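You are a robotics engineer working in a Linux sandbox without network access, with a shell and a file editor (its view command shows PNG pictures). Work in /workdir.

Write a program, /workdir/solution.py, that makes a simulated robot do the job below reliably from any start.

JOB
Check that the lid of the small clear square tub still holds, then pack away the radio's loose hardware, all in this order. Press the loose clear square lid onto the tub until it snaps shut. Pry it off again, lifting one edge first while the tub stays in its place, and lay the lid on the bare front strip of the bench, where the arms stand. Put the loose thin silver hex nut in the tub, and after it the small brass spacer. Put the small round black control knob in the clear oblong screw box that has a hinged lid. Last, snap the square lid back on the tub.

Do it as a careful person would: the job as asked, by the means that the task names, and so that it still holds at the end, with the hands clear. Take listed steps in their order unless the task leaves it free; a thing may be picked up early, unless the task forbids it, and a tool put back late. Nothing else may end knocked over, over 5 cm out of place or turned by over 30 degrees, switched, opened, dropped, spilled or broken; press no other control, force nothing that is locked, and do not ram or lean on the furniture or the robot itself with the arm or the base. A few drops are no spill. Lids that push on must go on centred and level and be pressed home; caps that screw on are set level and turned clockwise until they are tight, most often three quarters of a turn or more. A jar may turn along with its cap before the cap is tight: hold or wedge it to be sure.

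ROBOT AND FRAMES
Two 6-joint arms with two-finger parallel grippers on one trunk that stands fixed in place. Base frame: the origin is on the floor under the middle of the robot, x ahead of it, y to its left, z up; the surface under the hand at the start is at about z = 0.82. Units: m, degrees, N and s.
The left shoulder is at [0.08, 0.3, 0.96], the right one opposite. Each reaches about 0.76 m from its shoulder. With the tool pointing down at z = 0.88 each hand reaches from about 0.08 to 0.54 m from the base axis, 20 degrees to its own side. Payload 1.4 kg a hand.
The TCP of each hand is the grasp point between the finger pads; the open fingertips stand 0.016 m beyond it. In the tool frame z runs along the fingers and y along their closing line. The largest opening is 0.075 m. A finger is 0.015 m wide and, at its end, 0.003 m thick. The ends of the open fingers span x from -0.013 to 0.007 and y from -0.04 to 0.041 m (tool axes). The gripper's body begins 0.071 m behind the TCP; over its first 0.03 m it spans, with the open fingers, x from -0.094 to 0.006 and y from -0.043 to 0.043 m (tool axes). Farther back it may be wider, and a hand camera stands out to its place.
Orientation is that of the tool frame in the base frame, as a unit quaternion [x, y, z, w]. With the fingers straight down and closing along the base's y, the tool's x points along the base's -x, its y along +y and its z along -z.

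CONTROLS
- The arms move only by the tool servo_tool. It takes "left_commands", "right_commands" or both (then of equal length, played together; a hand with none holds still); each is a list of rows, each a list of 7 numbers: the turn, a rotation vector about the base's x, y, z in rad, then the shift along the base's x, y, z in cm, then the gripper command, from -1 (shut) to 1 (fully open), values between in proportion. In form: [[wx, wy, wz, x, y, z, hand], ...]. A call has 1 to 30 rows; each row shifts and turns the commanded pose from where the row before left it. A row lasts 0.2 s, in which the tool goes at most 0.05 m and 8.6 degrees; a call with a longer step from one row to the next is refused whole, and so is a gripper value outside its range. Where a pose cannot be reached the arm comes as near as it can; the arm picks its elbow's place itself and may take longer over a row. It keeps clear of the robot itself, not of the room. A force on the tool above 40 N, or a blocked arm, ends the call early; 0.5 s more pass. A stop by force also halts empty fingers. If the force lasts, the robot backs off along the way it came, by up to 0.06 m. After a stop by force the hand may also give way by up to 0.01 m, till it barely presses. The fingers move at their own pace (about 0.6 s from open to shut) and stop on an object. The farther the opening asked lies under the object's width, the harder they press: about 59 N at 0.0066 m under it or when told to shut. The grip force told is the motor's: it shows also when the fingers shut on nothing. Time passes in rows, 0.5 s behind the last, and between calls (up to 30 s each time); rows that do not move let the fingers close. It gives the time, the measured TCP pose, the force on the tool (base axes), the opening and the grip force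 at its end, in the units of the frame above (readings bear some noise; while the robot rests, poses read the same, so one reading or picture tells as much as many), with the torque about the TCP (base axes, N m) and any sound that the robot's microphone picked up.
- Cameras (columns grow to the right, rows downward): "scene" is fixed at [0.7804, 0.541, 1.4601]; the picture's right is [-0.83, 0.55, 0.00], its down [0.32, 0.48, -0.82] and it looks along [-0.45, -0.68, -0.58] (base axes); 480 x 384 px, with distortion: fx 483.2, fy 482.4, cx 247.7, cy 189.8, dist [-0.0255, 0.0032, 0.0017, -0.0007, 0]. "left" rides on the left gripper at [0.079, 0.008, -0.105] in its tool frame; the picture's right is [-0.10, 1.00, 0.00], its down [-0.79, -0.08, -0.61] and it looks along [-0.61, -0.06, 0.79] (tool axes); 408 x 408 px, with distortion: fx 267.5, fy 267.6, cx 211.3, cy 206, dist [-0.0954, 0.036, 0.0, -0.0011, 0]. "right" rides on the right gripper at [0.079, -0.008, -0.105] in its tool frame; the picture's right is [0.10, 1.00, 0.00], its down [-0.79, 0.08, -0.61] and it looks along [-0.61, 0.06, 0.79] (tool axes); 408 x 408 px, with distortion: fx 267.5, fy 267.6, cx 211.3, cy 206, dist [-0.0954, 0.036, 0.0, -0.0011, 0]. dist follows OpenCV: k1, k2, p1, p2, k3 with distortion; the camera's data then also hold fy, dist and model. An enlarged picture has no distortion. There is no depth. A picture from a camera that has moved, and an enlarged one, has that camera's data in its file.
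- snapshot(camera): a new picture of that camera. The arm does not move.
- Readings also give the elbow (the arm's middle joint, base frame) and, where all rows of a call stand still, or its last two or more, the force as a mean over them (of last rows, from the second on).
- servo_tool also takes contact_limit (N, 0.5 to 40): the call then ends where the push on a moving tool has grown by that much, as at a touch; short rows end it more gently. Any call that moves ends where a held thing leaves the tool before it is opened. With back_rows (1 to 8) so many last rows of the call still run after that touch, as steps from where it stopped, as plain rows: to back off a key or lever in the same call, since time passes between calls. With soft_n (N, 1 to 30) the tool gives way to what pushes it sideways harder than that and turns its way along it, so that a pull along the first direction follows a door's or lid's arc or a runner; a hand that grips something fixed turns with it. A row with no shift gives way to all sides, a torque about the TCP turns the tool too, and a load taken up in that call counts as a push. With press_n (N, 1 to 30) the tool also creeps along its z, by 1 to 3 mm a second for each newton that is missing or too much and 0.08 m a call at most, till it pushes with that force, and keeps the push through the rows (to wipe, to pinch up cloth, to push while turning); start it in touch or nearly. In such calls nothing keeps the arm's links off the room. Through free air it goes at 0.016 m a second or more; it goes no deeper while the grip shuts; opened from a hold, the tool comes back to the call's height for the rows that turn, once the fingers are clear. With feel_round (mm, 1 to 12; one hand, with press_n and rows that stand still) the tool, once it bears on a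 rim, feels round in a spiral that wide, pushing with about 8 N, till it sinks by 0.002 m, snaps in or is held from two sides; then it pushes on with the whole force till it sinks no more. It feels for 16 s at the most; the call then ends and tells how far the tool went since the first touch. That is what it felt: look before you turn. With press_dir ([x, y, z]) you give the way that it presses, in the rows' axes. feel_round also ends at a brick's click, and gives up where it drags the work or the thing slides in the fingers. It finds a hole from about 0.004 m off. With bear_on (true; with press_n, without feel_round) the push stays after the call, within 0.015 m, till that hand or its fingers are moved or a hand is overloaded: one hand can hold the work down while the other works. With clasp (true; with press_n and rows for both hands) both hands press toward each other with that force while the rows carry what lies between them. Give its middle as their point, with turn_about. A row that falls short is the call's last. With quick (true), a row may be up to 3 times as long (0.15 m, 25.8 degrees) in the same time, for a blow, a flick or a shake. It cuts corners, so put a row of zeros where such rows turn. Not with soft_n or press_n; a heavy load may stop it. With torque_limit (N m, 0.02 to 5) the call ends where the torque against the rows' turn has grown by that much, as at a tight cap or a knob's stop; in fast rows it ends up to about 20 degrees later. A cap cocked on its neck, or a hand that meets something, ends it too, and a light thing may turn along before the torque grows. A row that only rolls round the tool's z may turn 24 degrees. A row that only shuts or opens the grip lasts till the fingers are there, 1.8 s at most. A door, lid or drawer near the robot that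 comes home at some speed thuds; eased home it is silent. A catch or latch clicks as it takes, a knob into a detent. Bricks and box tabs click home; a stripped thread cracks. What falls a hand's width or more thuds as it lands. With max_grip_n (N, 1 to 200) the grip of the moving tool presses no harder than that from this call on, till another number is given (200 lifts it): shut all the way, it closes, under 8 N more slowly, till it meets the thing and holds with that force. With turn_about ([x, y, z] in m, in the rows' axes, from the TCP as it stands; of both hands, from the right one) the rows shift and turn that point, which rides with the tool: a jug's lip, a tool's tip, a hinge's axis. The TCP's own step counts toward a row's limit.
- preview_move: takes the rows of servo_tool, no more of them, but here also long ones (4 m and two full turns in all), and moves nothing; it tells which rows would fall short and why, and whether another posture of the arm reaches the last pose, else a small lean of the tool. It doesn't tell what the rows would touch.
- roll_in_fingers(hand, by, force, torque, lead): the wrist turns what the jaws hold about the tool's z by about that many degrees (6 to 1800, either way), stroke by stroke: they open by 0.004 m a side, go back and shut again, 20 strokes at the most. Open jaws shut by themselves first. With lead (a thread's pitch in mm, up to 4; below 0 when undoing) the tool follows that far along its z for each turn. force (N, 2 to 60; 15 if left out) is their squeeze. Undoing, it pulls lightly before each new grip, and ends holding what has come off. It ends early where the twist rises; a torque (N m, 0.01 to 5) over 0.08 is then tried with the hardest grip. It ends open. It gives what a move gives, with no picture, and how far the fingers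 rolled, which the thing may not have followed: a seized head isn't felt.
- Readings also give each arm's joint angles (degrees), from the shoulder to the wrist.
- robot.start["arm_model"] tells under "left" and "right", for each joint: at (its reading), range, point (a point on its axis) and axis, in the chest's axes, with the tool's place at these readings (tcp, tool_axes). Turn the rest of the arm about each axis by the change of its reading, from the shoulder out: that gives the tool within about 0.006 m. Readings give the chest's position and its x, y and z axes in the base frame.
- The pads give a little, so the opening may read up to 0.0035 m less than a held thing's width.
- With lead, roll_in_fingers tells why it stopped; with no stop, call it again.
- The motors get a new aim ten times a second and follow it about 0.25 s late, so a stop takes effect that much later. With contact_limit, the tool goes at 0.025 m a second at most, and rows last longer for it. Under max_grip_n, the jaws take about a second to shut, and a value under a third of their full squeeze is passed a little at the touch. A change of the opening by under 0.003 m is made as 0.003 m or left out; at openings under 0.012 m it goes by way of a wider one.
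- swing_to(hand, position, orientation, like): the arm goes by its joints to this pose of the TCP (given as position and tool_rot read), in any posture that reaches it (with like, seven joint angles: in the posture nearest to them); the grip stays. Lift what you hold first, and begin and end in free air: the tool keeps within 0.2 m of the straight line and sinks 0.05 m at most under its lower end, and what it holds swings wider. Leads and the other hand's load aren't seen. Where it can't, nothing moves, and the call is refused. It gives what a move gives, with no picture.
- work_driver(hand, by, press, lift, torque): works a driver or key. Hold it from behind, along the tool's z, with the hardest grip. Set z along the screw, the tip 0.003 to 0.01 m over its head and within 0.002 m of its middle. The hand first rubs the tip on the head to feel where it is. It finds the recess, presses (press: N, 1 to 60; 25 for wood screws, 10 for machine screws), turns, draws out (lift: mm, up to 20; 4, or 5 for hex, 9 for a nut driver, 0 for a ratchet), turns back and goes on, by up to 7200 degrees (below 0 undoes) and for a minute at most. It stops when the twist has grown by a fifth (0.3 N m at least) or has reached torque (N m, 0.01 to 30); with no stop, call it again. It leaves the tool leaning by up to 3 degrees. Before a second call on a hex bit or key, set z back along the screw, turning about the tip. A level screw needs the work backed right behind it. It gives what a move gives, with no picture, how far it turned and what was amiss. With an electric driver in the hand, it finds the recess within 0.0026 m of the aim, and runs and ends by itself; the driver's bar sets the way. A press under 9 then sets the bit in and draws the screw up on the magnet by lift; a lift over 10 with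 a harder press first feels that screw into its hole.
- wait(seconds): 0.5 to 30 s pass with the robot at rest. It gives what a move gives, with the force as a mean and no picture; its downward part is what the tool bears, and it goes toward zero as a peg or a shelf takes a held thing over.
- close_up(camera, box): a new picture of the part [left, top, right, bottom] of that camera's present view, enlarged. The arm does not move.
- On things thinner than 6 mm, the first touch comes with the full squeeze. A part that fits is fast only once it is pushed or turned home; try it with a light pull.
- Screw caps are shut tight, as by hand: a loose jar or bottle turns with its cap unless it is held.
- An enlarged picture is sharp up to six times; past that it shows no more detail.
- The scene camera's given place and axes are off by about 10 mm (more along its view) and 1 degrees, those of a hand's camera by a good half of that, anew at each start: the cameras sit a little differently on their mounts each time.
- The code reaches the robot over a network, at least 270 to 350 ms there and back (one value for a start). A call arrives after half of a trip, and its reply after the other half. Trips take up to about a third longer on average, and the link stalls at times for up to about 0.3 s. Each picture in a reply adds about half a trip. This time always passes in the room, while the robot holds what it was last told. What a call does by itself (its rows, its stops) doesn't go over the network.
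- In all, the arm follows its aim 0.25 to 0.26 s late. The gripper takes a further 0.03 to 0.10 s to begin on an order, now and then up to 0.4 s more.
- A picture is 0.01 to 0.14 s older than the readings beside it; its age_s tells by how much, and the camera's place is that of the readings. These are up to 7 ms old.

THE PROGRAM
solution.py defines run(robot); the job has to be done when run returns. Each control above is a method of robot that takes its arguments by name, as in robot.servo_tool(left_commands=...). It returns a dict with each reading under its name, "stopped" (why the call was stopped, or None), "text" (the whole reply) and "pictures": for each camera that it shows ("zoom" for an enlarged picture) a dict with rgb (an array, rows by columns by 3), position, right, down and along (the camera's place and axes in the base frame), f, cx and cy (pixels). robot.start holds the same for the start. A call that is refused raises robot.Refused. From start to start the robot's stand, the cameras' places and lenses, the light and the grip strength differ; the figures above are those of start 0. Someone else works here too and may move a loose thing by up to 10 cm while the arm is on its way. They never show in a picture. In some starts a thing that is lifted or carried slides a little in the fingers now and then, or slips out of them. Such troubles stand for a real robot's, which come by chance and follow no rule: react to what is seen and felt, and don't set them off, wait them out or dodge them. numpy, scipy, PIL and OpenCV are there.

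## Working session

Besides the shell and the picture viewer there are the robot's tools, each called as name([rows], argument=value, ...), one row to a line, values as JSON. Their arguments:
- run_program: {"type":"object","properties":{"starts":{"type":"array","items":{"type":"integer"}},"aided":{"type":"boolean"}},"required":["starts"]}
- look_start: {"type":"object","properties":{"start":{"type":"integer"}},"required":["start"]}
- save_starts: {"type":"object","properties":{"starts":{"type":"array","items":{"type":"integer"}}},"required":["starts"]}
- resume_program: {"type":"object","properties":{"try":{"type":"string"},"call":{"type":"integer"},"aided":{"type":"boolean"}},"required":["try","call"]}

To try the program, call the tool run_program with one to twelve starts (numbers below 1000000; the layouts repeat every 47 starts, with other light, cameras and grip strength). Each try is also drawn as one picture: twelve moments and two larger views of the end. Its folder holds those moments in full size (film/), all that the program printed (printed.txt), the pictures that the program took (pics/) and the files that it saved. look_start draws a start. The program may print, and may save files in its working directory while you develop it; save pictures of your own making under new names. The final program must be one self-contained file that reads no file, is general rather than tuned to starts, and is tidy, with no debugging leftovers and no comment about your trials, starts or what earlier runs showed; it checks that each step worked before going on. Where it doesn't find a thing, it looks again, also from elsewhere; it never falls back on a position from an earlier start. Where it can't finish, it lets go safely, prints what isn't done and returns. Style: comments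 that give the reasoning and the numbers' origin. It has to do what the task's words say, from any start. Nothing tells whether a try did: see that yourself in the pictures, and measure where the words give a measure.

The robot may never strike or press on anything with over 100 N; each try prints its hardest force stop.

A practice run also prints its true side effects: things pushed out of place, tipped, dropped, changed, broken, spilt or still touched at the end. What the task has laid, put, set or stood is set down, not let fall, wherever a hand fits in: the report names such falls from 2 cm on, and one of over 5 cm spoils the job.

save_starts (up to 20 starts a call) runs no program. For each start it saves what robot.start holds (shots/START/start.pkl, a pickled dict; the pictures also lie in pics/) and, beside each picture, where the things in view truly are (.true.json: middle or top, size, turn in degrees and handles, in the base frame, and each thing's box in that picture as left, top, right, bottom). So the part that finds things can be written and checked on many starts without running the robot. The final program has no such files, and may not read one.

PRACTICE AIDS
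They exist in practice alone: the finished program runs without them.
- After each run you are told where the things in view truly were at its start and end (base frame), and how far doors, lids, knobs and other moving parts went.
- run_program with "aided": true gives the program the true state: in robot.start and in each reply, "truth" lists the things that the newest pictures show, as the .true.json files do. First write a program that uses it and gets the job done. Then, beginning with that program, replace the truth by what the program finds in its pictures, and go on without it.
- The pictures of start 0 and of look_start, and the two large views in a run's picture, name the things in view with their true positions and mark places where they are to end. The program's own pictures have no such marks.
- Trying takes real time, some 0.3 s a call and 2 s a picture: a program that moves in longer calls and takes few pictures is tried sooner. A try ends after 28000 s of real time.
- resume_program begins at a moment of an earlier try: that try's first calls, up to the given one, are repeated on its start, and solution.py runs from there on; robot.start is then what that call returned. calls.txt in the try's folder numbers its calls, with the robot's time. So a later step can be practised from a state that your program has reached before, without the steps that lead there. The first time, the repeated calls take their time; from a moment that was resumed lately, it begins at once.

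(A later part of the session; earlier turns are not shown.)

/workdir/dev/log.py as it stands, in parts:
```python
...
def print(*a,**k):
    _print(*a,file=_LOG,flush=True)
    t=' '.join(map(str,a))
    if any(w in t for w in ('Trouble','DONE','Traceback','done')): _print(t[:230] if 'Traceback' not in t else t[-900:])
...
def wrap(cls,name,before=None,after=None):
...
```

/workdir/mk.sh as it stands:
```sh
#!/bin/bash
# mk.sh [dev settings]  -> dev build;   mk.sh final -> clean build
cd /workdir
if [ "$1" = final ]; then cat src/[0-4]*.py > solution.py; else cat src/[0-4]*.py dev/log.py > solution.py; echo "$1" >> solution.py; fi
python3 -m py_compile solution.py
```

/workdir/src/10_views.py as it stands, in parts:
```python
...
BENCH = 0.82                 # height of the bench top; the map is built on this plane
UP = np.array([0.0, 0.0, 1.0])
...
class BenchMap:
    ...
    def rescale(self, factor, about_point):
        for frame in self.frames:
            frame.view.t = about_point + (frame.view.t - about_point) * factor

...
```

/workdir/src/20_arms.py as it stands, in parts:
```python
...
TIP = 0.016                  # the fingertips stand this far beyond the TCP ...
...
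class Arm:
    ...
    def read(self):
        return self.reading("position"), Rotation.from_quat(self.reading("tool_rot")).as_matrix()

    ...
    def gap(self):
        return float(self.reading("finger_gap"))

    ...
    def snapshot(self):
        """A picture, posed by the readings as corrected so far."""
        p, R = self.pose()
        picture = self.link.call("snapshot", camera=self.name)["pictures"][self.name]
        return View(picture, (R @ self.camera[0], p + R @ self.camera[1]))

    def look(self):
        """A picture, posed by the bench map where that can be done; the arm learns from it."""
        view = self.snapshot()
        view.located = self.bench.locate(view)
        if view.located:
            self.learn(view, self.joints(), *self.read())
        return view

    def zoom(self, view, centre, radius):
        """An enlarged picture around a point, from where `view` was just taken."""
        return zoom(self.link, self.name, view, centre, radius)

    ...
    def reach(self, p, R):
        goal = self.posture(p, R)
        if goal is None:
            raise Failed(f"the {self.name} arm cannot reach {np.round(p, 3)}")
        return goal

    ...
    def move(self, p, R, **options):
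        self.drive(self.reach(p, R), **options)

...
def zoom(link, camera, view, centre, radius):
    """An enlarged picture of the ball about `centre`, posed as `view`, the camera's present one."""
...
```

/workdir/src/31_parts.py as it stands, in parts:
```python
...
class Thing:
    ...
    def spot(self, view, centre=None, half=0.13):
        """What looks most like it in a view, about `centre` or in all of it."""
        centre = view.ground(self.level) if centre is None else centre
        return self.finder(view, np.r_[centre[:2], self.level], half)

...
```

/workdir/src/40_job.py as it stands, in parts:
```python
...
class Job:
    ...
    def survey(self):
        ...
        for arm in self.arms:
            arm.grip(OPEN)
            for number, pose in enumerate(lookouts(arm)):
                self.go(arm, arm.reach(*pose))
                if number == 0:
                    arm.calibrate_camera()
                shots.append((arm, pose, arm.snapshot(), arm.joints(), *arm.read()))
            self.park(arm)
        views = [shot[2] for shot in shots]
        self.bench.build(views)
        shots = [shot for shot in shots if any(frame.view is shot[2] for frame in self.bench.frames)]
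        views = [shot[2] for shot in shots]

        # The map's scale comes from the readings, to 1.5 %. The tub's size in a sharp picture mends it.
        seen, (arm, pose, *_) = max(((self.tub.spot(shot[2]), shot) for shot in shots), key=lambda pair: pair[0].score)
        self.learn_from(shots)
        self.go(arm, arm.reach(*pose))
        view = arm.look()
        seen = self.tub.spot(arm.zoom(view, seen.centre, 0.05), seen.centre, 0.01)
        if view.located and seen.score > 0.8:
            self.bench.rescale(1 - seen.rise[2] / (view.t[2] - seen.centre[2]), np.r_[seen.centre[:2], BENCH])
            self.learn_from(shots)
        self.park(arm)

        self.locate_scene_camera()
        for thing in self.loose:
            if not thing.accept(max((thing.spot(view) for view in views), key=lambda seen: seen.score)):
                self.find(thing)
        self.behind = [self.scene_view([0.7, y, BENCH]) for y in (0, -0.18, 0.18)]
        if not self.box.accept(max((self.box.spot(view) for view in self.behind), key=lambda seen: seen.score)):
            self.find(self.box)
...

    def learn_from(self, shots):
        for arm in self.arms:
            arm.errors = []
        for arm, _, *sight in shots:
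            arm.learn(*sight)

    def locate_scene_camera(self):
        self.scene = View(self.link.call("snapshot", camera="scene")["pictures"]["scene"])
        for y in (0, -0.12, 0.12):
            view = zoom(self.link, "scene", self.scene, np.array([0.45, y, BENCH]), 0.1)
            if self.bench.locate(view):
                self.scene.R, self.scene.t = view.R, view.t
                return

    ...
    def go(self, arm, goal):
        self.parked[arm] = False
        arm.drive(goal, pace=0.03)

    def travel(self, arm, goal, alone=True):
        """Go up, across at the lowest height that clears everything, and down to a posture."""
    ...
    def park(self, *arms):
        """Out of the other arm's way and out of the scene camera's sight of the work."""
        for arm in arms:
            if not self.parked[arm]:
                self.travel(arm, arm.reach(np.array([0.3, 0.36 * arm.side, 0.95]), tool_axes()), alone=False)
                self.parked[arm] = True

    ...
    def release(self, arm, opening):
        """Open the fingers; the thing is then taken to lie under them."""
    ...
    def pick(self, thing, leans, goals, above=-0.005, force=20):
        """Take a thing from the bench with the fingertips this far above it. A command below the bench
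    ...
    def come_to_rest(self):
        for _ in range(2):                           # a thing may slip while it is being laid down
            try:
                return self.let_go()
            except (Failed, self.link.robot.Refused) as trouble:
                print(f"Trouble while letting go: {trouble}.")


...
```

run_program(starts=[10,13,15,17,18,19], aided=true)

```text
start 10: the program ran to its end; ended at 391 s after 234 calls; force stops 0; side effects: none; picture: runs/033_start10/film.png
truly, at the start (base frame, m): clear nut tub middle [0.37, -0.09, 0.832], turned -90.0 degrees; thin hex nut middle [0.395, -0.27, 0.821], turned -90.0 degrees; brass spacer middle [0.415, 0.03, 0.823], turned -90.0 degrees; spare control knob middle [0.49, 0.09, 0.827], turned -90.0 degrees; clear screw box middle [0.673, -0.064, 0.834], turned -72.0 degrees; black AA cell middle [0.505, 0.36, 0.829], turned 2.0 degrees; tester's sliding jaw middle [0.534, 0.236, 0.842], slid to -0.0 (shut 0.0, open 0.006); orange AA cell middle [0.505, 0.4, 0.829], turned -2.0 degrees; cell tester middle [0.549, 0.27, 0.833], turned -90.0 degrees; blue cell tray middle [0.505, 0.41, 0.827], turned -90.0 degrees; red AA cell middle [0.505, 0.42, 0.829], turned 2.0 degrees; battery pack middle [0.555, -0.257, 0.829], turned -89.0 degrees; back cover middle [0.56, -0.266, 0.824], turned -89.0 degrees; blue AA cell middle [0.505, 0.44, 0.829], turned 0.0 degrees; green AA cell middle [0.505, 0.46, 0.829], turned -2.0 degrees; precision screwdriver middle [0.635, -0.366, 0.825], turned -131.0 degrees
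truly, at the end (base frame, m): clear nut tub middle [0.374, -0.095, 0.832], turned -94.0 degrees; thin hex nut middle [0.357, -0.099, 0.822], turned -122.0 degrees; brass spacer middle [0.379, -0.09, 0.824], turned -91.0 degrees; spare control knob middle [0.682, -0.076, 0.83], turned -59.0 degrees; clear screw box middle [0.671, -0.064, 0.834], turned -72.0 degrees; tester's sliding jaw middle [0.534, 0.236, 0.842], slid to -0.0 (shut 0.0, open 0.006); clear tub lid middle [0.374, -0.095, 0.843], turned 177.0 degrees; battery pack middle [0.555, -0.257, 0.829], turned -89.0 degrees; back cover middle [0.56, -0.266, 0.824], turned -89.0 degrees; precision screwdriver middle [0.635, -0.366, 0.825], turned -131.0 degrees; small hex driver middle [0.643, -0.422, 0.826], turned -154.0 degrees; green filter board middle [0.55, -0.58, 0.826], turned -82.0 degrees; open radio middle [0.56, -0.094, 0.845], turned -90.0 degrees; silicone work mat middle [0.618, -0.158, 0.822], turned -87.0 degrees; steel dish middle [0.5, -0.685, 0.834], turned -90.0 degrees; dark hex key middle [0.654, -0.23, 0.822], turned -122.0 degrees
truly, parts that move: tester's sliding jaw slides from 0 (shut) to 6 (open) mm: -0 at the start, -0 to -0 on the way, -0 at the end; scale's tare key slides from 0 (shut) to 2 (open) mm: -0 at the start, -0 to -0 on the way, -0 at the end; clear screw box lid turns from 0 (shut) to 175 (open) degrees: 95 at the start, 95 to 96 on the way, 96 at the end; scale's power key slides from 0 (shut) to 2 (open) mm: -0 at the start, -0 to -0 on the way, -0 at the end
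#234 391s ALL DONE real 809

start 13: the program ran to its end; ended at 674 s after 402 calls; force stops 1, the hardest at 40 N; side effects: none; picture: runs/033_start13/film.png
truly, at the start (base frame, m): clear nut tub middle [0.47, -0.04, 0.832], turned -90.0 degrees; brass spacer middle [0.515, 0.08, 0.823], turned -90.0 degrees; spare control knob middle [0.59, 0.14, 0.827], turned -90.0 degrees; clear screw box middle [0.773, -0.014, 0.834], turned -72.0 degrees; clear tub lid middle [0.4, 0.08, 0.822], turned -90.0 degrees; cell tester middle [0.649, 0.32, 0.833], turned -90.0 degrees; blue cell tray middle [0.605, 0.46, 0.827], turned -90.0 degrees; battery pack middle [0.655, -0.207, 0.829], turned -89.0 degrees; back cover middle [0.66, -0.216, 0.824], turned -89.0 degrees; blue AA cell middle [0.605, 0.49, 0.829], turned 0.0 degrees; green AA cell middle [0.605, 0.51, 0.829], turned -2.0 degrees; precision screwdriver middle [0.735, -0.316, 0.825], turned -131.0 degrees; small hex driver middle [0.743, -0.372, 0.826], turned -154.0 degrees; green filter board middle [0.65, -0.53, 0.826], turned -82.0 degrees; open radio middle [0.66, -0.044, 0.845], turned -90.0 degrees; silicone work mat middle [0.718, -0.108, 0.822], turned -87.0 degrees
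truly, at the end (base frame, m): clear nut tub middle [0.468, -0.029, 0.832], turned -89.0 degrees; thin hex nut middle [0.481, -0.032, 0.822], turned -119.0 degrees; brass spacer middle [0.465, -0.029, 0.824], turned -89.0 degrees; spare control knob middle [0.378, 0.08, 0.827], turned -69.0 degrees; clear screw box middle [0.773, -0.014, 0.834], turned -72.0 degrees; clear tub lid middle [0.374, -0.118, 0.822], turned -88.0 degrees; black AA cell middle [0.605, 0.41, 0.829], turned 2.0 degrees; purple AA cell middle [0.605, 0.43, 0.829], turned 0.0 degrees; orange AA cell middle [0.605, 0.45, 0.829], turned -2.0 degrees; blue cell tray middle [0.605, 0.46, 0.827], turned -90.0 degrees; red AA cell middle [0.605, 0.47, 0.829], turned 2.0 degrees; blue AA cell middle [0.605, 0.49, 0.829], turned 0.0 degrees; green AA cell middle [0.605, 0.51, 0.829], turned -2.0 degrees; cell tester middle [0.649, 0.32, 0.833], turned -90.0 degrees; battery pack middle [0.656, -0.208, 0.829], turned -89.0 degrees; back cover middle [0.66, -0.216, 0.824], turned -89.0 degrees
truly, parts that move: tester's sliding jaw slides from 0 (shut) to 6 (open) mm: -0 at the start, -0 to -0 on the way, -0 at the end; clear screw box lid turns from 0 (shut) to 175 (open) degrees: 95 at the start, 95 to 95 on the way, 95 at the end
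Trouble while trying to snap the lid on the tub: the lid does not snap on.
Trouble while trying to put the knob in the screw box: the hand does not get low enough over the screw box.
Trouble while trying to put the knob in the screw box: the screw box is out of reach.
Trouble while trying to put the knob in the screw box: the screw box is out of reach.
Trouble while trying to put the knob in the screw box: the screw box is out of reach.
#402 674s NOT DONE real 1152

start 15: the program ran to its end; ended at 458 s after 255 calls; force stops 0; side effects: none; picture: runs/033_start15/film.png
truly, at the start (base frame, m): clear nut tub middle [0.37, -0.09, 0.832], turned -90.0 degrees; thin hex nut middle [0.395, -0.27, 0.821], turned -90.0 degrees; brass spacer middle [0.415, 0.03, 0.823], turned -90.0 degrees; spare control knob middle [0.49, 0.09, 0.827], turned -90.0 degrees; clear screw box middle [0.673, -0.064, 0.834], turned -72.0 degrees; black AA cell middle [0.505, 0.36, 0.829], turned 2.0 degrees; tester's sliding jaw middle [0.534, 0.236, 0.842], slid to -0.0 (shut 0.0, open 0.006); orange AA cell middle [0.505, 0.4, 0.829], turned -2.0 degrees; cell tester middle [0.549, 0.27, 0.833], turned -90.0 degrees; blue cell tray middle [0.505, 0.41, 0.827], turned -90.0 degrees; red AA cell middle [0.505, 0.42, 0.829], turned 2.0 degrees; battery pack middle [0.555, -0.257, 0.829], turned -89.0 degrees; back cover middle [0.56, -0.266, 0.824], turned -89.0 degrees; blue AA cell middle [0.505, 0.44, 0.829], turned 0.0 degrees; green AA cell middle [0.505, 0.46, 0.829], turned -2.0 degrees; precision screwdriver middle [0.635, -0.366, 0.825], turned -131.0 degrees
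truly, at the end (base frame, m): clear nut tub middle [0.372, -0.094, 0.832], turned -93.0 degrees; thin hex nut middle [0.359, -0.097, 0.822], turned 58.0 degrees; brass spacer middle [0.378, -0.081, 0.824], turned -93.0 degrees; spare control knob middle [0.672, -0.051, 0.83], turned -123.0 degrees; clear screw box middle [0.673, -0.064, 0.834], turned -72.0 degrees; tester's sliding jaw middle [0.534, 0.236, 0.842], slid to -0.0 (shut 0.0, open 0.006); clear tub lid middle [0.372, -0.094, 0.843], turned -93.0 degrees; battery pack middle [0.555, -0.257, 0.829], turned -89.0 degrees; back cover middle [0.56, -0.266, 0.824], turned -89.0 degrees; precision screwdriver middle [0.635, -0.366, 0.825], turned -131.0 degrees; small hex driver middle [0.643, -0.422, 0.826], turned -154.0 degrees; green filter board middle [0.55, -0.58, 0.826], turned -82.0 degrees; open radio middle [0.56, -0.094, 0.845], turned -90.0 degrees; steel dish middle [0.5, -0.685, 0.834], turned -90.0 degrees; silicone work mat middle [0.618, -0.158, 0.822], turned -87.0 degrees; silver hex key middle [0.653, -0.207, 0.822], turned 71.0 degrees
truly, parts that move: tester's sliding jaw slides from 0 (shut) to 6 (open) mm: -0 at the start, -0 to -0 on the way, -0 at the end; scale's tare key slides from 0 (shut) to 2 (open) mm: -0 at the start, -0 to -0 on the way, -0 at the end; clear screw box lid turns from 0 (shut) to 175 (open) degrees: 95 at the start, 95 to 95 on the way, 95 at the end; scale's power key slides from 0 (shut) to 2 (open) mm: -0 at the start, -0 to -0 on the way, -0 at the end
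Trouble while trying to put the nut in the tub: stopped in row 3 (right hand): the held thing left the tool; the commanded pose is now the measured one.
#255 458s ALL DONE real 908

start 17: the program ran to its end; ended at 440 s after 253 calls; force stops 1, the hardest at 40 N; side effects: none; picture: runs/033_start17/film.png
truly, at the start (base frame, m): clear nut tub middle [0.42, 0.01, 0.832], turned -90.0 degrees; thin hex nut middle [0.445, -0.17, 0.821], turned -90.0 degrees; brass spacer middle [0.465, 0.13, 0.823], turned -90.0 degrees; spare control knob middle [0.54, 0.19, 0.827], turned -90.0 degrees; clear screw box middle [0.723, 0.036, 0.834], turned -72.0 degrees; clear tub lid middle [0.35, 0.13, 0.822], turned -90.0 degrees; tester's sliding jaw middle [0.584, 0.336, 0.842], slid to -0.0 (shut 0.0, open 0.006); cell tester middle [0.599, 0.37, 0.833], turned -90.0 degrees; black AA cell middle [0.555, 0.46, 0.829], turned 2.0 degrees; purple AA cell middle [0.555, 0.48, 0.829], turned 0.0 degrees; orange AA cell middle [0.555, 0.5, 0.829], turned -2.0 degrees; back cover middle [0.61, -0.166, 0.824], turned -89.0 degrees; battery pack middle [0.605, -0.157, 0.829], turned -89.0 degrees; blue cell tray middle [0.555, 0.51, 0.827], turned -90.0 degrees; red AA cell middle [0.555, 0.52, 0.829], turned 2.0 degrees; green filter board middle [0.6, -0.48, 0.826], turned -82.0 degrees
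truly, at the end (base frame, m): clear nut tub middle [0.42, 0.013, 0.832], turned -91.0 degrees; thin hex nut middle [0.409, 0.008, 0.822], turned -137.0 degrees; brass spacer middle [0.428, 0.018, 0.824], turned -2.0 degrees; spare control knob middle [0.744, 0.022, 0.83], turned -91.0 degrees; clear screw box middle [0.723, 0.036, 0.834], turned -72.0 degrees; black AA cell middle [0.555, 0.46, 0.829], turned 2.0 degrees; tester's sliding jaw middle [0.584, 0.336, 0.842], slid to -0.0 (shut 0.0, open 0.006); purple AA cell middle [0.555, 0.48, 0.829], turned 0.0 degrees; orange AA cell middle [0.555, 0.5, 0.829], turned -2.0 degrees; blue cell tray middle [0.555, 0.51, 0.827], turned -90.0 degrees; cell tester middle [0.599, 0.37, 0.833], turned -90.0 degrees; red AA cell middle [0.555, 0.52, 0.829], turned 2.0 degrees; blue AA cell middle [0.555, 0.54, 0.829], turned 0.0 degrees; green AA cell middle [0.555, 0.56, 0.829], turned -2.0 degrees; green filter board middle [0.6, -0.48, 0.826], turned -82.0 degrees; steel dish middle [0.55, -0.585, 0.834], turned -90.0 degrees
truly, parts that move: tester's sliding jaw slides from 0 (shut) to 6 (open) mm: -0 at the start, -0 to -0 on the way, -0 at the end; clear screw box lid turns from 0 (shut) to 175 (open) degrees: 95 at the start, 95 to 95 on the way, 95 at the end
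#253 440s ALL DONE real 879

start 18: the program ran to its end; ended at 459 s after 278 calls; force stops 0; side effects: none; picture: runs/033_start18/film.png
truly, at the start (base frame, m): clear nut tub middle [0.47, -0.04, 0.832], turned -90.0 degrees; thin hex nut middle [0.495, -0.22, 0.821], turned -90.0 degrees; brass spacer middle [0.515, 0.08, 0.823], turned -90.0 degrees; spare control knob middle [0.59, 0.14, 0.827], turned -90.0 degrees; clear screw box middle [0.773, -0.014, 0.834], turned -72.0 degrees; clear tub lid middle [0.4, 0.08, 0.822], turned -90.0 degrees; tester's sliding jaw middle [0.634, 0.286, 0.842], slid to -0.0 (shut 0.0, open 0.006); black AA cell middle [0.605, 0.41, 0.829], turned 2.0 degrees; purple AA cell middle [0.605, 0.43, 0.829], turned 0.0 degrees; cell tester middle [0.649, 0.32, 0.833], turned -90.0 degrees; orange AA cell middle [0.605, 0.45, 0.829], turned -2.0 degrees; blue cell tray middle [0.605, 0.46, 0.827], turned -90.0 degrees; red AA cell middle [0.605, 0.47, 0.829], turned 2.0 degrees; battery pack middle [0.655, -0.207, 0.829], turned -89.0 degrees; back cover middle [0.66, -0.216, 0.824], turned -89.0 degrees; blue AA cell middle [0.605, 0.49, 0.829], turned 0.0 degrees
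truly, at the end (base frame, m): clear nut tub middle [0.471, -0.045, 0.832], turned -90.0 degrees; thin hex nut middle [0.459, -0.043, 0.822], turned -119.0 degrees; brass spacer middle [0.476, -0.041, 0.824], turned -91.0 degrees; spare control knob middle [0.789, -0.035, 0.832], turned 110.0 degrees; clear screw box middle [0.773, -0.014, 0.834], turned -72.0 degrees; black AA cell middle [0.605, 0.41, 0.829], turned 2.0 degrees; purple AA cell middle [0.605, 0.43, 0.829], turned 0.0 degrees; orange AA cell middle [0.605, 0.45, 0.829], turned -2.0 degrees; blue cell tray middle [0.605, 0.46, 0.827], turned -90.0 degrees; red AA cell middle [0.605, 0.47, 0.829], turned 2.0 degrees; blue AA cell middle [0.605, 0.49, 0.829], turned 0.0 degrees; tester's sliding jaw middle [0.634, 0.286, 0.842], slid to -0.0 (shut 0.0, open 0.006); green AA cell middle [0.605, 0.51, 0.829], turned -2.0 degrees; cell tester middle [0.649, 0.32, 0.833], turned -90.0 degrees; clear tub lid middle [0.471, -0.045, 0.843], turned 180.0 degrees; battery pack middle [0.655, -0.207, 0.829], turned -89.0 degrees
truly, parts that move: tester's sliding jaw slides from 0 (shut) to 6 (open) mm: -0 at the start, -0 to -0 on the way, -0 at the end; clear screw box lid turns from 0 (shut) to 175 (open) degrees: 95 at the start, 95 to 95 on the way, 95 at the end
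#278 458s ALL DONE real 927

start 19: the program ran to its end; ended at 454 s after 256 calls; force stops 0; side effects: none; picture: runs/033_start19/film.png
truly, at the start (base frame, m): clear nut tub middle [0.42, -0.04, 0.832], turned -90.0 degrees; thin hex nut middle [0.445, -0.22, 0.821], turned -90.0 degrees; brass spacer middle [0.465, 0.08, 0.823], turned -90.0 degrees; spare control knob middle [0.54, 0.14, 0.827], turned -90.0 degrees; clear screw box middle [0.723, -0.014, 0.834], turned -72.0 degrees; tester's sliding jaw middle [0.584, 0.286, 0.842], slid to -0.0 (shut 0.0, open 0.006); black AA cell middle [0.555, 0.41, 0.829], turned 2.0 degrees; purple AA cell middle [0.555, 0.43, 0.829], turned 0.0 degrees; cell tester middle [0.599, 0.32, 0.833], turned -90.0 degrees; orange AA cell middle [0.555, 0.45, 0.829], turned -2.0 degrees; blue cell tray middle [0.555, 0.46, 0.827], turned -90.0 degrees; red AA cell middle [0.555, 0.47, 0.829], turned 2.0 degrees; battery pack middle [0.605, -0.207, 0.829], turned -89.0 degrees; clear tub lid middle [0.35, 0.08, 0.822], turned -90.0 degrees; back cover middle [0.61, -0.216, 0.824], turned -89.0 degrees; blue AA cell middle [0.555, 0.49, 0.829], turned 0.0 degrees
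truly, at the end (base frame, m): clear nut tub middle [0.424, -0.046, 0.832], turned -95.0 degrees; thin hex nut middle [0.424, -0.058, 0.822], turned -35.0 degrees; brass spacer middle [0.411, -0.039, 0.824], turned -5.0 degrees; spare control knob middle [0.734, -0.014, 0.832], turned -134.0 degrees; clear screw box middle [0.723, -0.014, 0.834], turned -72.0 degrees; black AA cell middle [0.555, 0.41, 0.829], turned 2.0 degrees; purple AA cell middle [0.555, 0.43, 0.829], turned 0.0 degrees; orange AA cell middle [0.555, 0.45, 0.829], turned -2.0 degrees; blue cell tray middle [0.555, 0.46, 0.827], turned -90.0 degrees; red AA cell middle [0.555, 0.47, 0.829], turned 2.0 degrees; blue AA cell middle [0.555, 0.49, 0.829], turned 0.0 degrees; tester's sliding jaw middle [0.584, 0.286, 0.842], slid to -0.0 (shut 0.0, open 0.006); green AA cell middle [0.555, 0.51, 0.829], turned -2.0 degrees; cell tester middle [0.599, 0.32, 0.833], turned -90.0 degrees; clear tub lid middle [0.424, -0.046, 0.843], turned -95.0 degrees; battery pack middle [0.605, -0.207, 0.829], turned -89.0 degrees
truly, parts that move: tester's sliding jaw slides from 0 (shut) to 6 (open) mm: -0 at the start, -0 to -0 on the way, -0 at the end; clear screw box lid turns from 0 (shut) to 175 (open) degrees: 95 at the start, 95 to 95 on the way, 95 at the end
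Trouble while trying to put the nut in the tub: stopped in row 8 (right hand): the held thing left the tool; the commanded pose is now the measured one.
#256 454s ALL DONE real 925
```

```bash
cd /workdir; c() { sed -E 's/ +/ /g; s/\[ /[/g; s/ z\[[^]]*\]//g' | cut -c1-${1:-190}; }; awk '/STEP 1/,/STEP 2/' runs/033_start13/log.txt | c 170 | head -60
```

```text
#41 59s === STEP 1 snap the lid on the tub real 169
 #41 59s grip plan lid left (0, 25, 0.063)
 #43 94s at l [416. 78.5 881.8] h1 l25 tip44.8 miss [0.6 -2.2 -0.3] [-0.1 0.1 -0.4]
 #45 94s see lid ok 1.00 [404.1 80.7 824.5] y1.7 rise1.7 [true [400. 80. 822.] y-90.0 t0]
 #48 100s settle l True [0.5 -0.6 1. ] [-0.1 -0. 0. ]
 #50 103s grip 0 gap 62.2 l [401.4 80.1 837.8] h1 l26 tip0.7 F [-2.5 1.4 5.2]
 #52 108s at l [493.8 -40.7 888.7] h1 l26 tip51.7 miss [2.3 -1.8 1.9] [0. -0.6 0.1]
 #54 108s see tub ok 0.72 [479.3 -39.1 844. ] y1.7 rise1.8 [true [470. -40. 832.] y-90.0 t0]
 #57 111s lid in hand moved [2.1 0.1 -2.3] [-0.5 -0.3 -0.3] est [474.6 -38.6 853. ] [true [468. -40. 854.] y-90.0 t1]
 #67 126s settle l True [-0.1 0.2 -0.2] [0. 0.1 0. ]
 #79 138s settle l True [0.3 0.1 0.9] [0. -0. -0.1]
 #80 140s push l [479.3 -39.1 859.1] h1 l25 tip22.1 F[-4.5 4.6 4.8] T[0.8 -1.1 -0.2] g62.2 
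 #81 141s push l [478.7 -38.8 856.5] h1 l25 tip19.5 F[6. -5.8 10.5] T[1.9 1.8 -0.3] g62.2 
 #82 143s push l [478. -38.1 854.9] h1 l25 tip17.9 F[4.2 -3.9 14.7] T[1.4 1.9 0.3] g62.2 
 #83 144s push l [476.7 -37.9 853.6] h1 l24 tip16.6 F[1.3 -2.1 16.4] T[0. 0.6 -0.2] g62.2 
 #84 146s push l [474.7 -36.9 850.7] h1 l24 tip13.6 F[3. -1.8 19.4] T[-0.4 0. -0.5] g62.2 
 #85 147s push l [474.4 -36.2 849.4] h1 l24 tip12.3 F[-2.3 1. 23. ] T[-0.7 -0.8 -0.1] g62.2 
 #86 148s push l [473. -35.8 844.1] h1 l23 tip7.0 F[2.8 -3. 27.1] T[-0.3 -1.2 0.1] g62.2 
 #87 150s push l [479.9 -38.3 858.5] h1 l26 tip21.5 F[-0.5 -0.3 3.7] T[0.6 0.4 0.2] g62.2 [true [470. -39. 832.] y-90.0 t0] [true [473. -39. 844.] y-90.0 t4]
 #90 154s at l [495.9 -39.5 889. ] h1 l26 tip52.0 miss [1.3 -0.6 3.5] [-0.4 -0.7 0.2]
 #92 154s see tub ok 0.59 [472.3 -37.9 844. ] y2.0 rise1.9 [true [470. -39. 832.] y-90.0 t0]
 #95 157s lid in hand moved [0.2 -0. -0.9] [0.3 3.7 -0. ] est [470.9 -35.2 849.8] [true [465. -36. 850.] y-90.0 t5]
 #103 168s settle l True [-0.1 -0.4 -0.5] [0.1 -0.2 -0.1]
 #115 180s settle l False [0.3 -0.1 1. ] [-0.1 -0.4 -0. ]
 #116 182s push l [472.2 -37.4 858.6] h1 l29 tip21.7 F[-6.4 5.7 4.9] T[1.8 -1.2 -0.1] g62.2 
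 #117 184s push l [471.2 -37.7 857.2] h1 l29 tip20.3 F[3.1 -5.3 11.3] T[3.5 0.1 0.2] g62.2 
 #118 185s push l [470.2 -36.7 855.2] h1 l29 tip18.3 F[2.3 -3.7 13.6] T[3.8 -0.7 0. ] g62.2 
 #119 186s push l [468.9 -36.6 853.8] h1 l29 tip16.9 F[2.1 -3.4 17.8] T[5. 0.1 0.6] g62.2 
 #120 188s STOPPED stopped in row 3 (left hand): the force on the tool passed its limit at 40 N (the readings are from after the stop); the commanded pose is now the meas
 #121 190s push l [475.8 -40.8 860.8] h1 l31 tip23.9 F[-0.4 0. 0.2] T[0.7 0. 0.5] g62.2 [true [470. -37. 833.] y-90.0 t2] [true [469. -43. 847.] y-91.0 t2]
 #124 193s move l 2 [0.2 -0.2 11.6] miss [-1.9 -1.5 -1.4] F [5.6 -5. -0.6]
 #125 194s at l [486.2 -35.7 883.7] h1 l28 tip46.8 miss [-1. 1.9 -1.2] [-0.2 0.7 -0.3]
 #127 194s see tub ok 0.83 [475.8 -34.3 844. ] y1.4 rise1.7 [true [467. -35. 832.] y-90.0 t0]
 #129 199s move l 2 [-8.4 3.5 -12.4] miss [-0.8 0.5 0.8] F [0.7 0.8 -0.6]
 #131 199s lid in hand moved [-0.1 -0. -0. ] [-0.1 -0. -0.2] est [476.3 -33.2 856.4] [true [470. -34. 857.] y-91.0 t1]
 #132 204s move l 1 [-0.3 -1.2 -9.4] miss [1.3 -1.6 5.6] F [-3.7 4.7 -0.1]
 #144 217s settle l False [0.2 -0. -0.1] [-0.4 -0.5 -0.2]
 #148 221s settle l True [0.2 -0.1 0.6] [-0.4 -0.4 -0. ]
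 #149 222s push l [473.8 -35.2 857.7] h0 l29 tip20.8 F[-1. 0.5 6.5] T[1. 2. -0.3] g62.2 
 #150 224s push l [474.1 -33.7 855.2] h0 l29 tip18.3 F[-2.8 4.4 7. ] T[0.1 0.4 -0.3] g62.2 
 #151 225s push l [472.5 -33.6 853.6] h0 l29 tip16.7 F[-2.1 1.9 12. ] T[0.3 0.3 -0.2] g62.2 
 #152 227s push l [471.8 -33.4 852.5] h0 l28 tip15.6 F[1.1 -1.1 17.1] T[0.6 0.4 -0.2] g62.2 
 #153 228s push l [471. -32.8 851. ] h0 l28 tip14.1 F[-1. 1.6 20.1] T[-0.4 0. -0.2] g62.2 
 #154 230s push l [469.6 -31.6 848.3] h0 l28 tip11.3 F[-2.1 0.8 22.3] T[-1.2 -1.9 -0.1] g62.2 
 #155 231s push l [468. -31.3 842.6] h0 l27 tip5.7 F[2.5 -2.4 25.6] T[0.2 -0.3 0.1] g62.2 
 #156 233s push l [476.4 -32.9 858.3] h1 l30 tip21.4 F[-8.7 7.7 -1.7] T[-1.2 -0.7 0. ] g62.2 [true [466. -34. 832.] y-90.0 t0] [true [471. -34. 845.] y-91.0 t4]
Trouble while trying to snap the lid on the tub: the lid does not snap on.
 #160 238s move l 2 [0.3 -0.2 13.7] miss [2.4 -1.3 6.9] F [-1.7 2.1 -2.9]
 #162 241s at l [383.7 -119.3 852. ] h2 l29 tip15.2 miss [1.3 0.8 -0.9] [0.4 -0.2 0.6]
 #165 244s release lid est [383.5 -119.2 826.3] [true [376. -116. 825.] y-90.0 t4]
 #169 254s grip plan lid right (0, 25, 0.063)
 #171 259s at r [392.2 -117.8 879.8] h2 l25 tip42.7 miss [-2.6 1.1 -2.2] [-0.2 0.4 0.1]
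 #173 259s see lid ok 0.99 [385.9 -119.3 824.5] y1.1 rise1.9 [true [376. -116. 822.] y-91.0 t0]
 #176 265s settle r True [0.1 0.8 -0.9] [-0.1 0.3 -0.2]
 #178 269s grip 0 gap 62.2 r [383.9 -120.7 838.3] h1 l25 tip1.2 F [-1.7 -0.2 6.3]
 #180 273s at r [490.3 -32.4 891.4] h1 l26 tip54.4 miss [1.5 1.6 4.2] [0.2 -0.6 -0.1]
 #182 273s see tub ok 0.74 [474.6 -32.7 844. ] y1.2 rise2.0 [true [465. -34. 832.] y-91.0 t0]
 #185 276s lid in hand moved [1. -0.2 -2. ] [0.6 -0.2 0.6] est [474.2 -32.9 855.3] [true [468. -33. 856.] y-91.0 t0]
 #190 285s settle r True [-0. -0.4 -1. ] [-0. 0. 0.1]
 #192 287s settle r True [0. 0.2 0.6] [0.2 0. -0.2]
```

```bash
cd /workdir; c() { sed -E 's/ +/ /g; s/\[ /[/g; s/ z\[[^]]*\]//g' | cut -c1-${1:-190}; }; for d in runs/029* runs/030* runs/033*; do f=$d/log.txt; [ -f $f ] || f=$d/printed.txt; echo -n "${d:5} $(grep -o 'rescale.*' $f) | "; grep -E "see (lid|tub) ok" $f | sed -n 3,6p | grep -oE "ok [0-9.]+|rise[-0-9.]+" | tr '\n' ' '; echo; done;  awk '/STEP 5/,0' runs/033_start13/log.txt | c 200 | grep -E "drop plan|sink|see screw|Trouble|grip 0"
```

```text
029_start5 rescale 0.9969 12 | ok 1.00 rise0.1 ok 0.67 rise-0.1 ok 1.00 rise0.2 ok 0.85 rise-0.1 
029_start6 rescale 1.0002 12 | ok 0.89 rise0.6 ok 0.89 rise-0.2 ok 0.87 rise-0.1 ok 0.84 rise-0.2 
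029_start7 rescale 0.9943 12 | ok 1.00 rise0.3 ok 0.78 rise-0.3 ok 0.97 rise-6.2 ok 1.00 rise-0.2 
029_start8 rescale 0.9991 12 | ok 0.97 rise-0.7 ok 0.85 rise-0.2 ok 1.00 rise1.0 ok 1.00 rise0.7 
030_start10 rescale 0.9950 11 | ok 1.00 rise-0.1 ok 0.75 rise0.0 ok 0.96 rise34.9 ok 0.97 rise36.8 
030_start11 rescale 0.9814 12 | ok 1.00 rise-0.3 ok 0.92 rise0.2 ok 1.00 rise-3.0 ok 0.85 rise-0.3 
030_start13  | ok 0.97 rise1.4 ok 0.71 rise1.4 ok 0.83 rise5.7 ok 0.66 rise1.8 
030_start14 rescale 0.9958 12 | ok 1.00 rise-0.2 ok 0.77 rise-0.2 ok 1.00 rise-8.4 ok 0.79 rise-0.3 
030_start6 rescale 0.9999 12 | ok 0.99 rise-0.1 ok 0.82 rise-0.1 ok 0.92 rise-1.0 ok 1.00 rise-0.6 
030_start8 rescale 0.9997 12 | ok 0.95 rise-0.6 ok 1.00 rise-1.3 ok 0.92 rise-0.0 ok 1.00 rise-5.9 
033_start10 rescale 0.9975 10 | ok 1.00 rise-0.0 ok 0.92 rise-0.2 ok 1.00 rise-1.6 ok 0.84 rise-0.1 
033_start13  | ok 1.00 rise1.7 ok 0.72 rise1.8 ok 0.59 rise1.9 ok 0.83 rise1.7 
033_start15 rescale 1.0108 12 | ok 1.00 rise0.4 ok 0.74 rise0.1 ok 0.97 rise1.3 ok 0.92 rise0.2 
033_start17 rescale 1.0008 12 | ok 1.00 rise-0.1 ok 0.70 rise-0.0 ok 0.77 rise0.0 ok 0.88 rise-1.5 
033_start18 rescale 1.0147 12 | ok 1.00 rise0.4 ok 0.75 rise0.1 ok 0.83 rise-5.3 ok 1.00 rise0.1 
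033_start19 rescale 0.9900 12 | ok 0.97 rise-0.1 ok 0.75 rise-0.2 ok 1.00 rise-7.2 ok 1.00 rise-0.5 
 #317 497s grip 0 gap 16.7 l [592.5 146.8 839.9] h-0 l25 tip2.9 F [5.2 -1.4 1. ]
 #317 497s drop plan left [2.8 -0. 13. ] ('fall 40', array([771.2, 13.4, 868.5]), array([20.8, 80.2, 26. , 2.3, 91. , 40.9]))
 #320 506s see screw box ok 0.66 [786.8 -3.9 846. ] y110.2 rise13.7 [true [773. -14. 834.] y-72.0 t0]
 #325 517s sink [7.8 -6. 33.9] [-4.7 -3.2 -1.2] q [20.3 81. 21. 2.1 88.4 43.5] slack [0. 3.5 4.2 -0.1 2. -2.9]
Trouble while trying to put the knob in the screw box: the hand does not get low enough over the screw box.
 #348 562s grip 0 gap 16.7 r [376.5 78.9 838.7] h20 l25 tip1.7 F [-1.7 -3. 0.5]
 #348 562s drop plan right [0.9 -0. 12.5] False
Trouble while trying to put the knob in the screw box: the screw box is out of reach.
 #369 605s grip 0 gap 16.7 r [379.3 78.1 841.1] h20 l25 tip4.0 F [-0.9 -0.3 1.8]
 #369 605s drop plan right [2.6 -0. 14.3] False
Trouble while trying to put the knob in the screw box: the screw box is out of reach.
 #389 648s grip 0 gap 16.7 r [378.1 77.1 839.6] h20 l25 tip2.6 F [0.5 0.8 1.5]
 #389 648s drop plan right [0.7 -0. 13.6] False
Trouble while trying to put the knob in the screw box: the screw box is out of reach.
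```

```bash
cd /workdir; c() { sed -E 's/ +/ /g; s/\[ /[/g; s/ z\[[^]]*\]//g' | cut -c1-${1:-190}; }; for s in 10 15 17 18 19; do echo == $s; awk '/STEP 5/,/STEP 6/' runs/033_start$s/log.txt | c 200 | grep -E "drop plan|sink|release|see knob"|tail -4; done; grep -B4 -A3 "STOPPED" runs/033_start17/log.txt | c 200; for s in 15 19; do grep -B6 -A5 "STOPPED" runs/033_start$s/log.txt | c 150; done
```

```text
== 10
 #186 312s drop plan right [3.8 0. 12.9] ('fall 15', array([682. , -74.8, 847.8]), array([16.8, 71.2, 27. , 39.8, 68.5, -37.9]))
 #192 329s sink [-2.1 -1.7 -13.5] [-0.6 1.7 -0.4] q [16.8 74.3 23.1 42.4 68.7 -37.7] slack [0. -2. 4.3 -2.2 0.4 0.1]
 #193 329s release knob est [679.6 -76.7 834.1] [true [675. -76. 834.] y-52.0 t12]
 #197 339s see knob ok 1.00 [681.2 -72.8 829. ] y0.0 rise0.0 [true [682. -76. 830.] y-59.0 t0]
== 15
 #202 371s drop plan right [2.4 0. 13.7] ('fall 15', array([670.6, -51.6, 848.4]), array([23.8, 69.8, 28.6, 39.3, 104.1, 37.9]))
 #210 392s sink [-1.2 -1.1 -6.3] [-0.4 0.8 0.2] q [23.7 70.9 27.5 40.2 104. 37.6] slack [-0.1 0.1 -0.5 0.3 -0.2 -0. ]
 #211 392s release knob est [669.2 -52.7 842. ] [true [669. -56. 844.] y-123.0 t15]
 #215 402s see knob ok 1.00 [668.4 -47.9 829. ] y0.0 rise0.0 [true [672. -51. 830.] y-123.0 t0]
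== 17
 #207 361s drop plan left [1.4 -0. 12.9] ('fall 15', array([725.8, 47.4, 846. ]), array([19.6, 75.8, 26.2, 21.9, 83.2, -1.2]))
 #213 378s sink [-2.3 -0.1 1.7] [-0. 0.3 0.1] q [19.6 74.6 28.1 21.5 83.2 -1. ] slack [0. 0.8 -0.6 0.1 0.2 0. ]
 #214 378s release knob est [723.5 47.3 847.6] [true [722. 47. 849.] y-117.0 t31]
 #218 388s see knob ok 1.00 [746.1 23.6 829. ] y0.0 rise0.0 [true [744. 22. 830.] y-91.0 t180]
== 18
 #195 335s drop plan left [1.3 0. 13.1] ('fall 33', array([750.6, 4.8, 859.5]), array([22.2, 79.4, 26.2, 6.9, 96.2, 45.5]))
 #203 355s sink [3.2 0.6 0.4] [-0.4 -0.9 0.7] q [22.1 80. 25.9 5.8 96.8 45.8] slack [0.2 0.9 -0.3 1.7 -0.3 -0.1]
 #204 355s release knob est [753.9 5.5 860.1] [true [757. 8. 862.] y-63.0 t49]
 #208 366s see knob ok 1.00 [784.6 -34.6 829. ] y0.0 rise0.0 [true [789. -35. 832.] y110.0 t90]
== 19
 #208 372s drop plan left [2. 0. 14.4] ('fall 15', array([720.6, 2.2, 845.2]), array([24.1, 76.4, 26.2, 18.5, 87.6, 1.4]))
 #215 391s sink [-0.7 0.4 1.8] [0.4 0.3 -0.2] q [24.1 76.9 24.6 20.1 87.5 1.1] slack [-0.1 0.9 -1. 0.5 -0.2 0. ]
 #216 391s release knob est [719.8 2.6 847. ] [true [716. 0. 851.] y-116.0 t32]
 #220 401s see knob ok 1.00 [736.4 -11.9 829. ] y0.0 rise0.0 [true [734. -14. 832.] y-134.0 t90]
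 #62 122s push l [417.9 10.2 856.6] h-1 l25 tip19.6 F[-2.2 1.1 12.2] T[2.4 -0.8 0.1] g62.3 
 #63 124s push l [417.1 10.3 855.8] h-1 l24 tip18.7 F[0. -1.3 16.2] T[2.8 -0.8 0.3] g62.3 
 #64 125s push l [416.4 11. 854.5] h-1 l24 tip17.5 F[-1.8 -0.8 19.6] T[3.4 -1.4 0.8] g62.3 
 #65 127s push l [413.9 12.3 851.9] h-1 l24 tip14.8 F[-0.6 -1.4 25.5] T[3.2 0.8 1. ] g62.3 
 #66 128s STOPPED stopped in row 2 (left hand): the force on the tool passed its limit at 40 N (the readings are from after the stop); the commanded pose is now the measured one
 #67 130s push l [421.7 7.6 860.1] h-1 l26 tip23.1 F[-0.1 -0.8 2.5] T[1.1 0.6 0.2] g62.3 [true [421. 11. 832.] y-90.0 t0] [true [422. 7. 847.] y-92.0 t1]
 #70 134s move l 2 [-0. 0. 12.1] miss [-0.5 -0.6 2.8] F [4.3 -5.4 -0.7]
 #71 135s at l [433.3 8.7 886.8] h-0 l25 tip49.8 miss [-1.7 -0.3 1.3] [-0.5 0.5 -0.1]
 #124 220s grip plan nut right (0, 10, 0.014)
 #126 231s at r [405.6 -265. 883.2] h1 l10 tip46.4 miss [0.6 2.2 1.4] [0.1 -0. 0.4]
 #128 231s see nut ok 0.97 [391.3 -267.2 822. ] y0.1 rise0.0 [true [395. -270. 821.] y-90.0 t0]
 #129 235s grip 28 gap 27.9 r [407.7 -266.1 882.9] h1 l10 tip46.1 F [-3.3 0.1 -0.6]
 #131 238s settle r True [0. -0.3 -0. ] [0. 0.1 -0.1]
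 #133 242s grip 0 gap 12.7 r [390.3 -264.1 836.3] h-0 l10 tip-0.5 F [-1.3 -0.8 4.3]
 #134 245s STOPPED stopped in row 3 (right hand): the held thing left the tool; the commanded pose is now the measured one
 text: stopped in row 3 (right hand): the held thing left the tool; the commanded pose is now the measured one
Trouble while trying to put the nut in the tub: stopped in row 3 (right hand): the held thing left the tool; the commanded pose is now the measured on
 #135 245s release nut est [391.9 -264.5 841.1] [true [398. -267. 838.] y-3.0 t89]
 #136 247s grip 12 gap 12.0 r [390.8 -265.1 856.4] h-0 l11 tip19.6 F [0.3 0.5 -0.6]
 #140 254s grip plan nut right (0, 10, 0.014)
 #121 214s grip plan nut right (0, 10, 0.014)
 #123 225s at r [466.9 -221.2 882.9] h1 l10 tip46.1 miss [0.4 1. 1.2] [-0. -0.2 -0.2]
 #125 225s see nut ok 0.96 [452.8 -222.2 822. ] y1.5 rise0.0 [true [445. -220. 821.] y-90.0 t0]
 #126 229s grip 28 gap 28.3 r [469.1 -222.7 882.5] h1 l10 tip45.6 F [-2.1 -0.3 0.3]
 #128 232s settle r True [-0.2 -0.9 0.3] [-0. 0. -0.3]
 #130 236s grip 0 gap 13.0 r [451.8 -221.6 836.1] h2 l10 tip-0.7 F [-3.3 -1.1 3.3]
 #132 240s STOPPED stopped in row 8 (right hand): the held thing left the tool; the commanded pose is now the measured one
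 text: stopped in row 8 (right hand): the held thing left the tool; the commanded pose is now the measured one
Trouble while trying to put the nut in the tub: stopped in row 8 (right hand): the held thing left the tool; the commanded pose is now the measured on
 #133 240s release nut est [448.9 -67.8 868.1] [true [448. -118. 821.] y-120.0 t0]
 #134 242s grip 12 gap 12.0 r [445.4 -67.8 882.8] h1 l19 tip45.7 F [0.5 -0.1 -0.3]
 #139 254s at r [422.9 -33.6 882.9] h91 l20 tip45.8 miss [-0.3 -1. 0.8] [-0.1 0.1 -0.1]
```

```bash
cd /workdir; python3 - <<'E'
def sub(f,a,b):
    s=open('src/'+f).read(); assert s.count(a)==1,(f,a,s.count(a)); open('src/'+f,'w').write(s.replace(a,b))
sub('40_job.py','''        views = [shot[2] for shot in shots]

        # The map's scale comes from the readings, to 1.5 %. The tub's size in a sharp picture mends it.
        seen, (arm, pose, *_) = max(((self.tub.spot(shot[2]), shot) for shot in shots), key=lambda pair: pair[0].score)
        self.learn_from(shots)
        self.go(arm, arm.reach(*pose))
        view = arm.look()
        seen = self.tub.spot(arm.zoom(view, seen.centre, 0.05), seen.centre, 0.01)
        if view.located and seen.score > 0.8:
            self.bench.rescale(1 - seen.rise[2] / (view.t[2] - seen.centre[2]), np.r_[seen.centre[:2], BENCH])
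            self.learn_from(shots)
        self.park(arm)

        self.locate_scene_camera()
''','''        views = [shot[2] for shot in shots]
        self.learn_from(shots)
        self.mend_scale(shots)
        self.learn_from(shots)
        self.park(*self.arms)
        self.locate_scene_camera()
''')
sub('40_job.py','''    def learn_from(self, shots):''','''    def mend_scale(self, shots):
        """The map's scale comes from the readings, to 2 %, and that would put the lid 4 mm off the tub.
        The size of the tub in a sharp picture mends it, or else that of the lid."""
        for thing in (self.tub, self.lid):
            sights = sorted(((thing.spot(view), arm, pose) for arm, pose, view, *_ in shots), key=lambda sight: -sight[0].score)
            for seen, arm, pose in sights[:2]:
                self.travel(arm, arm.reach(*pose))
                view = arm.look()
                seen = thing.spot(arm.zoom(view, seen.centre, 0.05), seen.centre, 0.01)
                if view.located and seen.score > thing.sure + 0.1:
                    return self.bench.rescale(1 - seen.rise[2] / (view.t[2] - thing.level), np.r_[seen.centre[:2], BENCH])

    def learn_from(self, shots):''')
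E
cat > /tmp/x.py <<'E'
SKIP=(1,2,4,5,6)
wrap(Outline,'find',after=lambda s,o,v,c,h:h==0.01 and print('   scale sight',s.score,s.rise*1e3))
def pack(self,part):
    for lean,force in [(10,20),(0,20),(20,20),(10,6),(0,6),(10,50),(0,50),(0,12),(10,12)]:
        try:
            arm=self.pick(part,(lean,),lambda a,l:0 if a.name=='right' else -np.inf,force=force); g=arm.gap()
            p,R=arm.pose(); out=[]
            def pk():
                v=arm.snapshot(); pp,RR=arm.pose(); t=TRUTH['thin hex nut']; out.append(f"rel{(np.array(t['centre'])-pp)*1e3} t{t['tilt']} g{arm.gap()*1e3:.1f}"); return v,pp+RR@[0,0,TIP]
            pk()
            arm.move(p+UP*.02,R,pace=.015); pk()
            arm.move(p+[-.08,.05,.02],R,pace=.03); arm.move(p+UP*.02,R,pace=.03); v,c=pk(); arm.zoom(v,c,.02)
            arm.move(p+UP*.002,R,pace=.006,once=True); self.release(arm,.028); arm.move(p+UP*.045,R)
            print('NUT',lean,force,' | '.join(out))
        except Failed as e:
            print('NUT',lean,force,'FAIL',str(e)[:70],' | '.join(out)); self.come_to_rest()
Job.pack=pack
E
./mk.sh "$(cat /tmp/x.py)"; for d in runs/029* runs/030* runs/033*; do f=$d/log.txt; [ -f $f ] || f=$d/printed.txt; awk '/settle/{n=0} /push [lr]/&&!/\|/{n++} /HEARD snap/{printf "%d ", n+1}' $f; echo -n "| "; done
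```

```text
3 3 | | 3 3 | 3 | 3 | 4 3 | 6 | 3 2 | 5 4 | 3 4 | 3 3 | 3 | 3 4 | 3 3 | 4 4 | 3 3 | 
```

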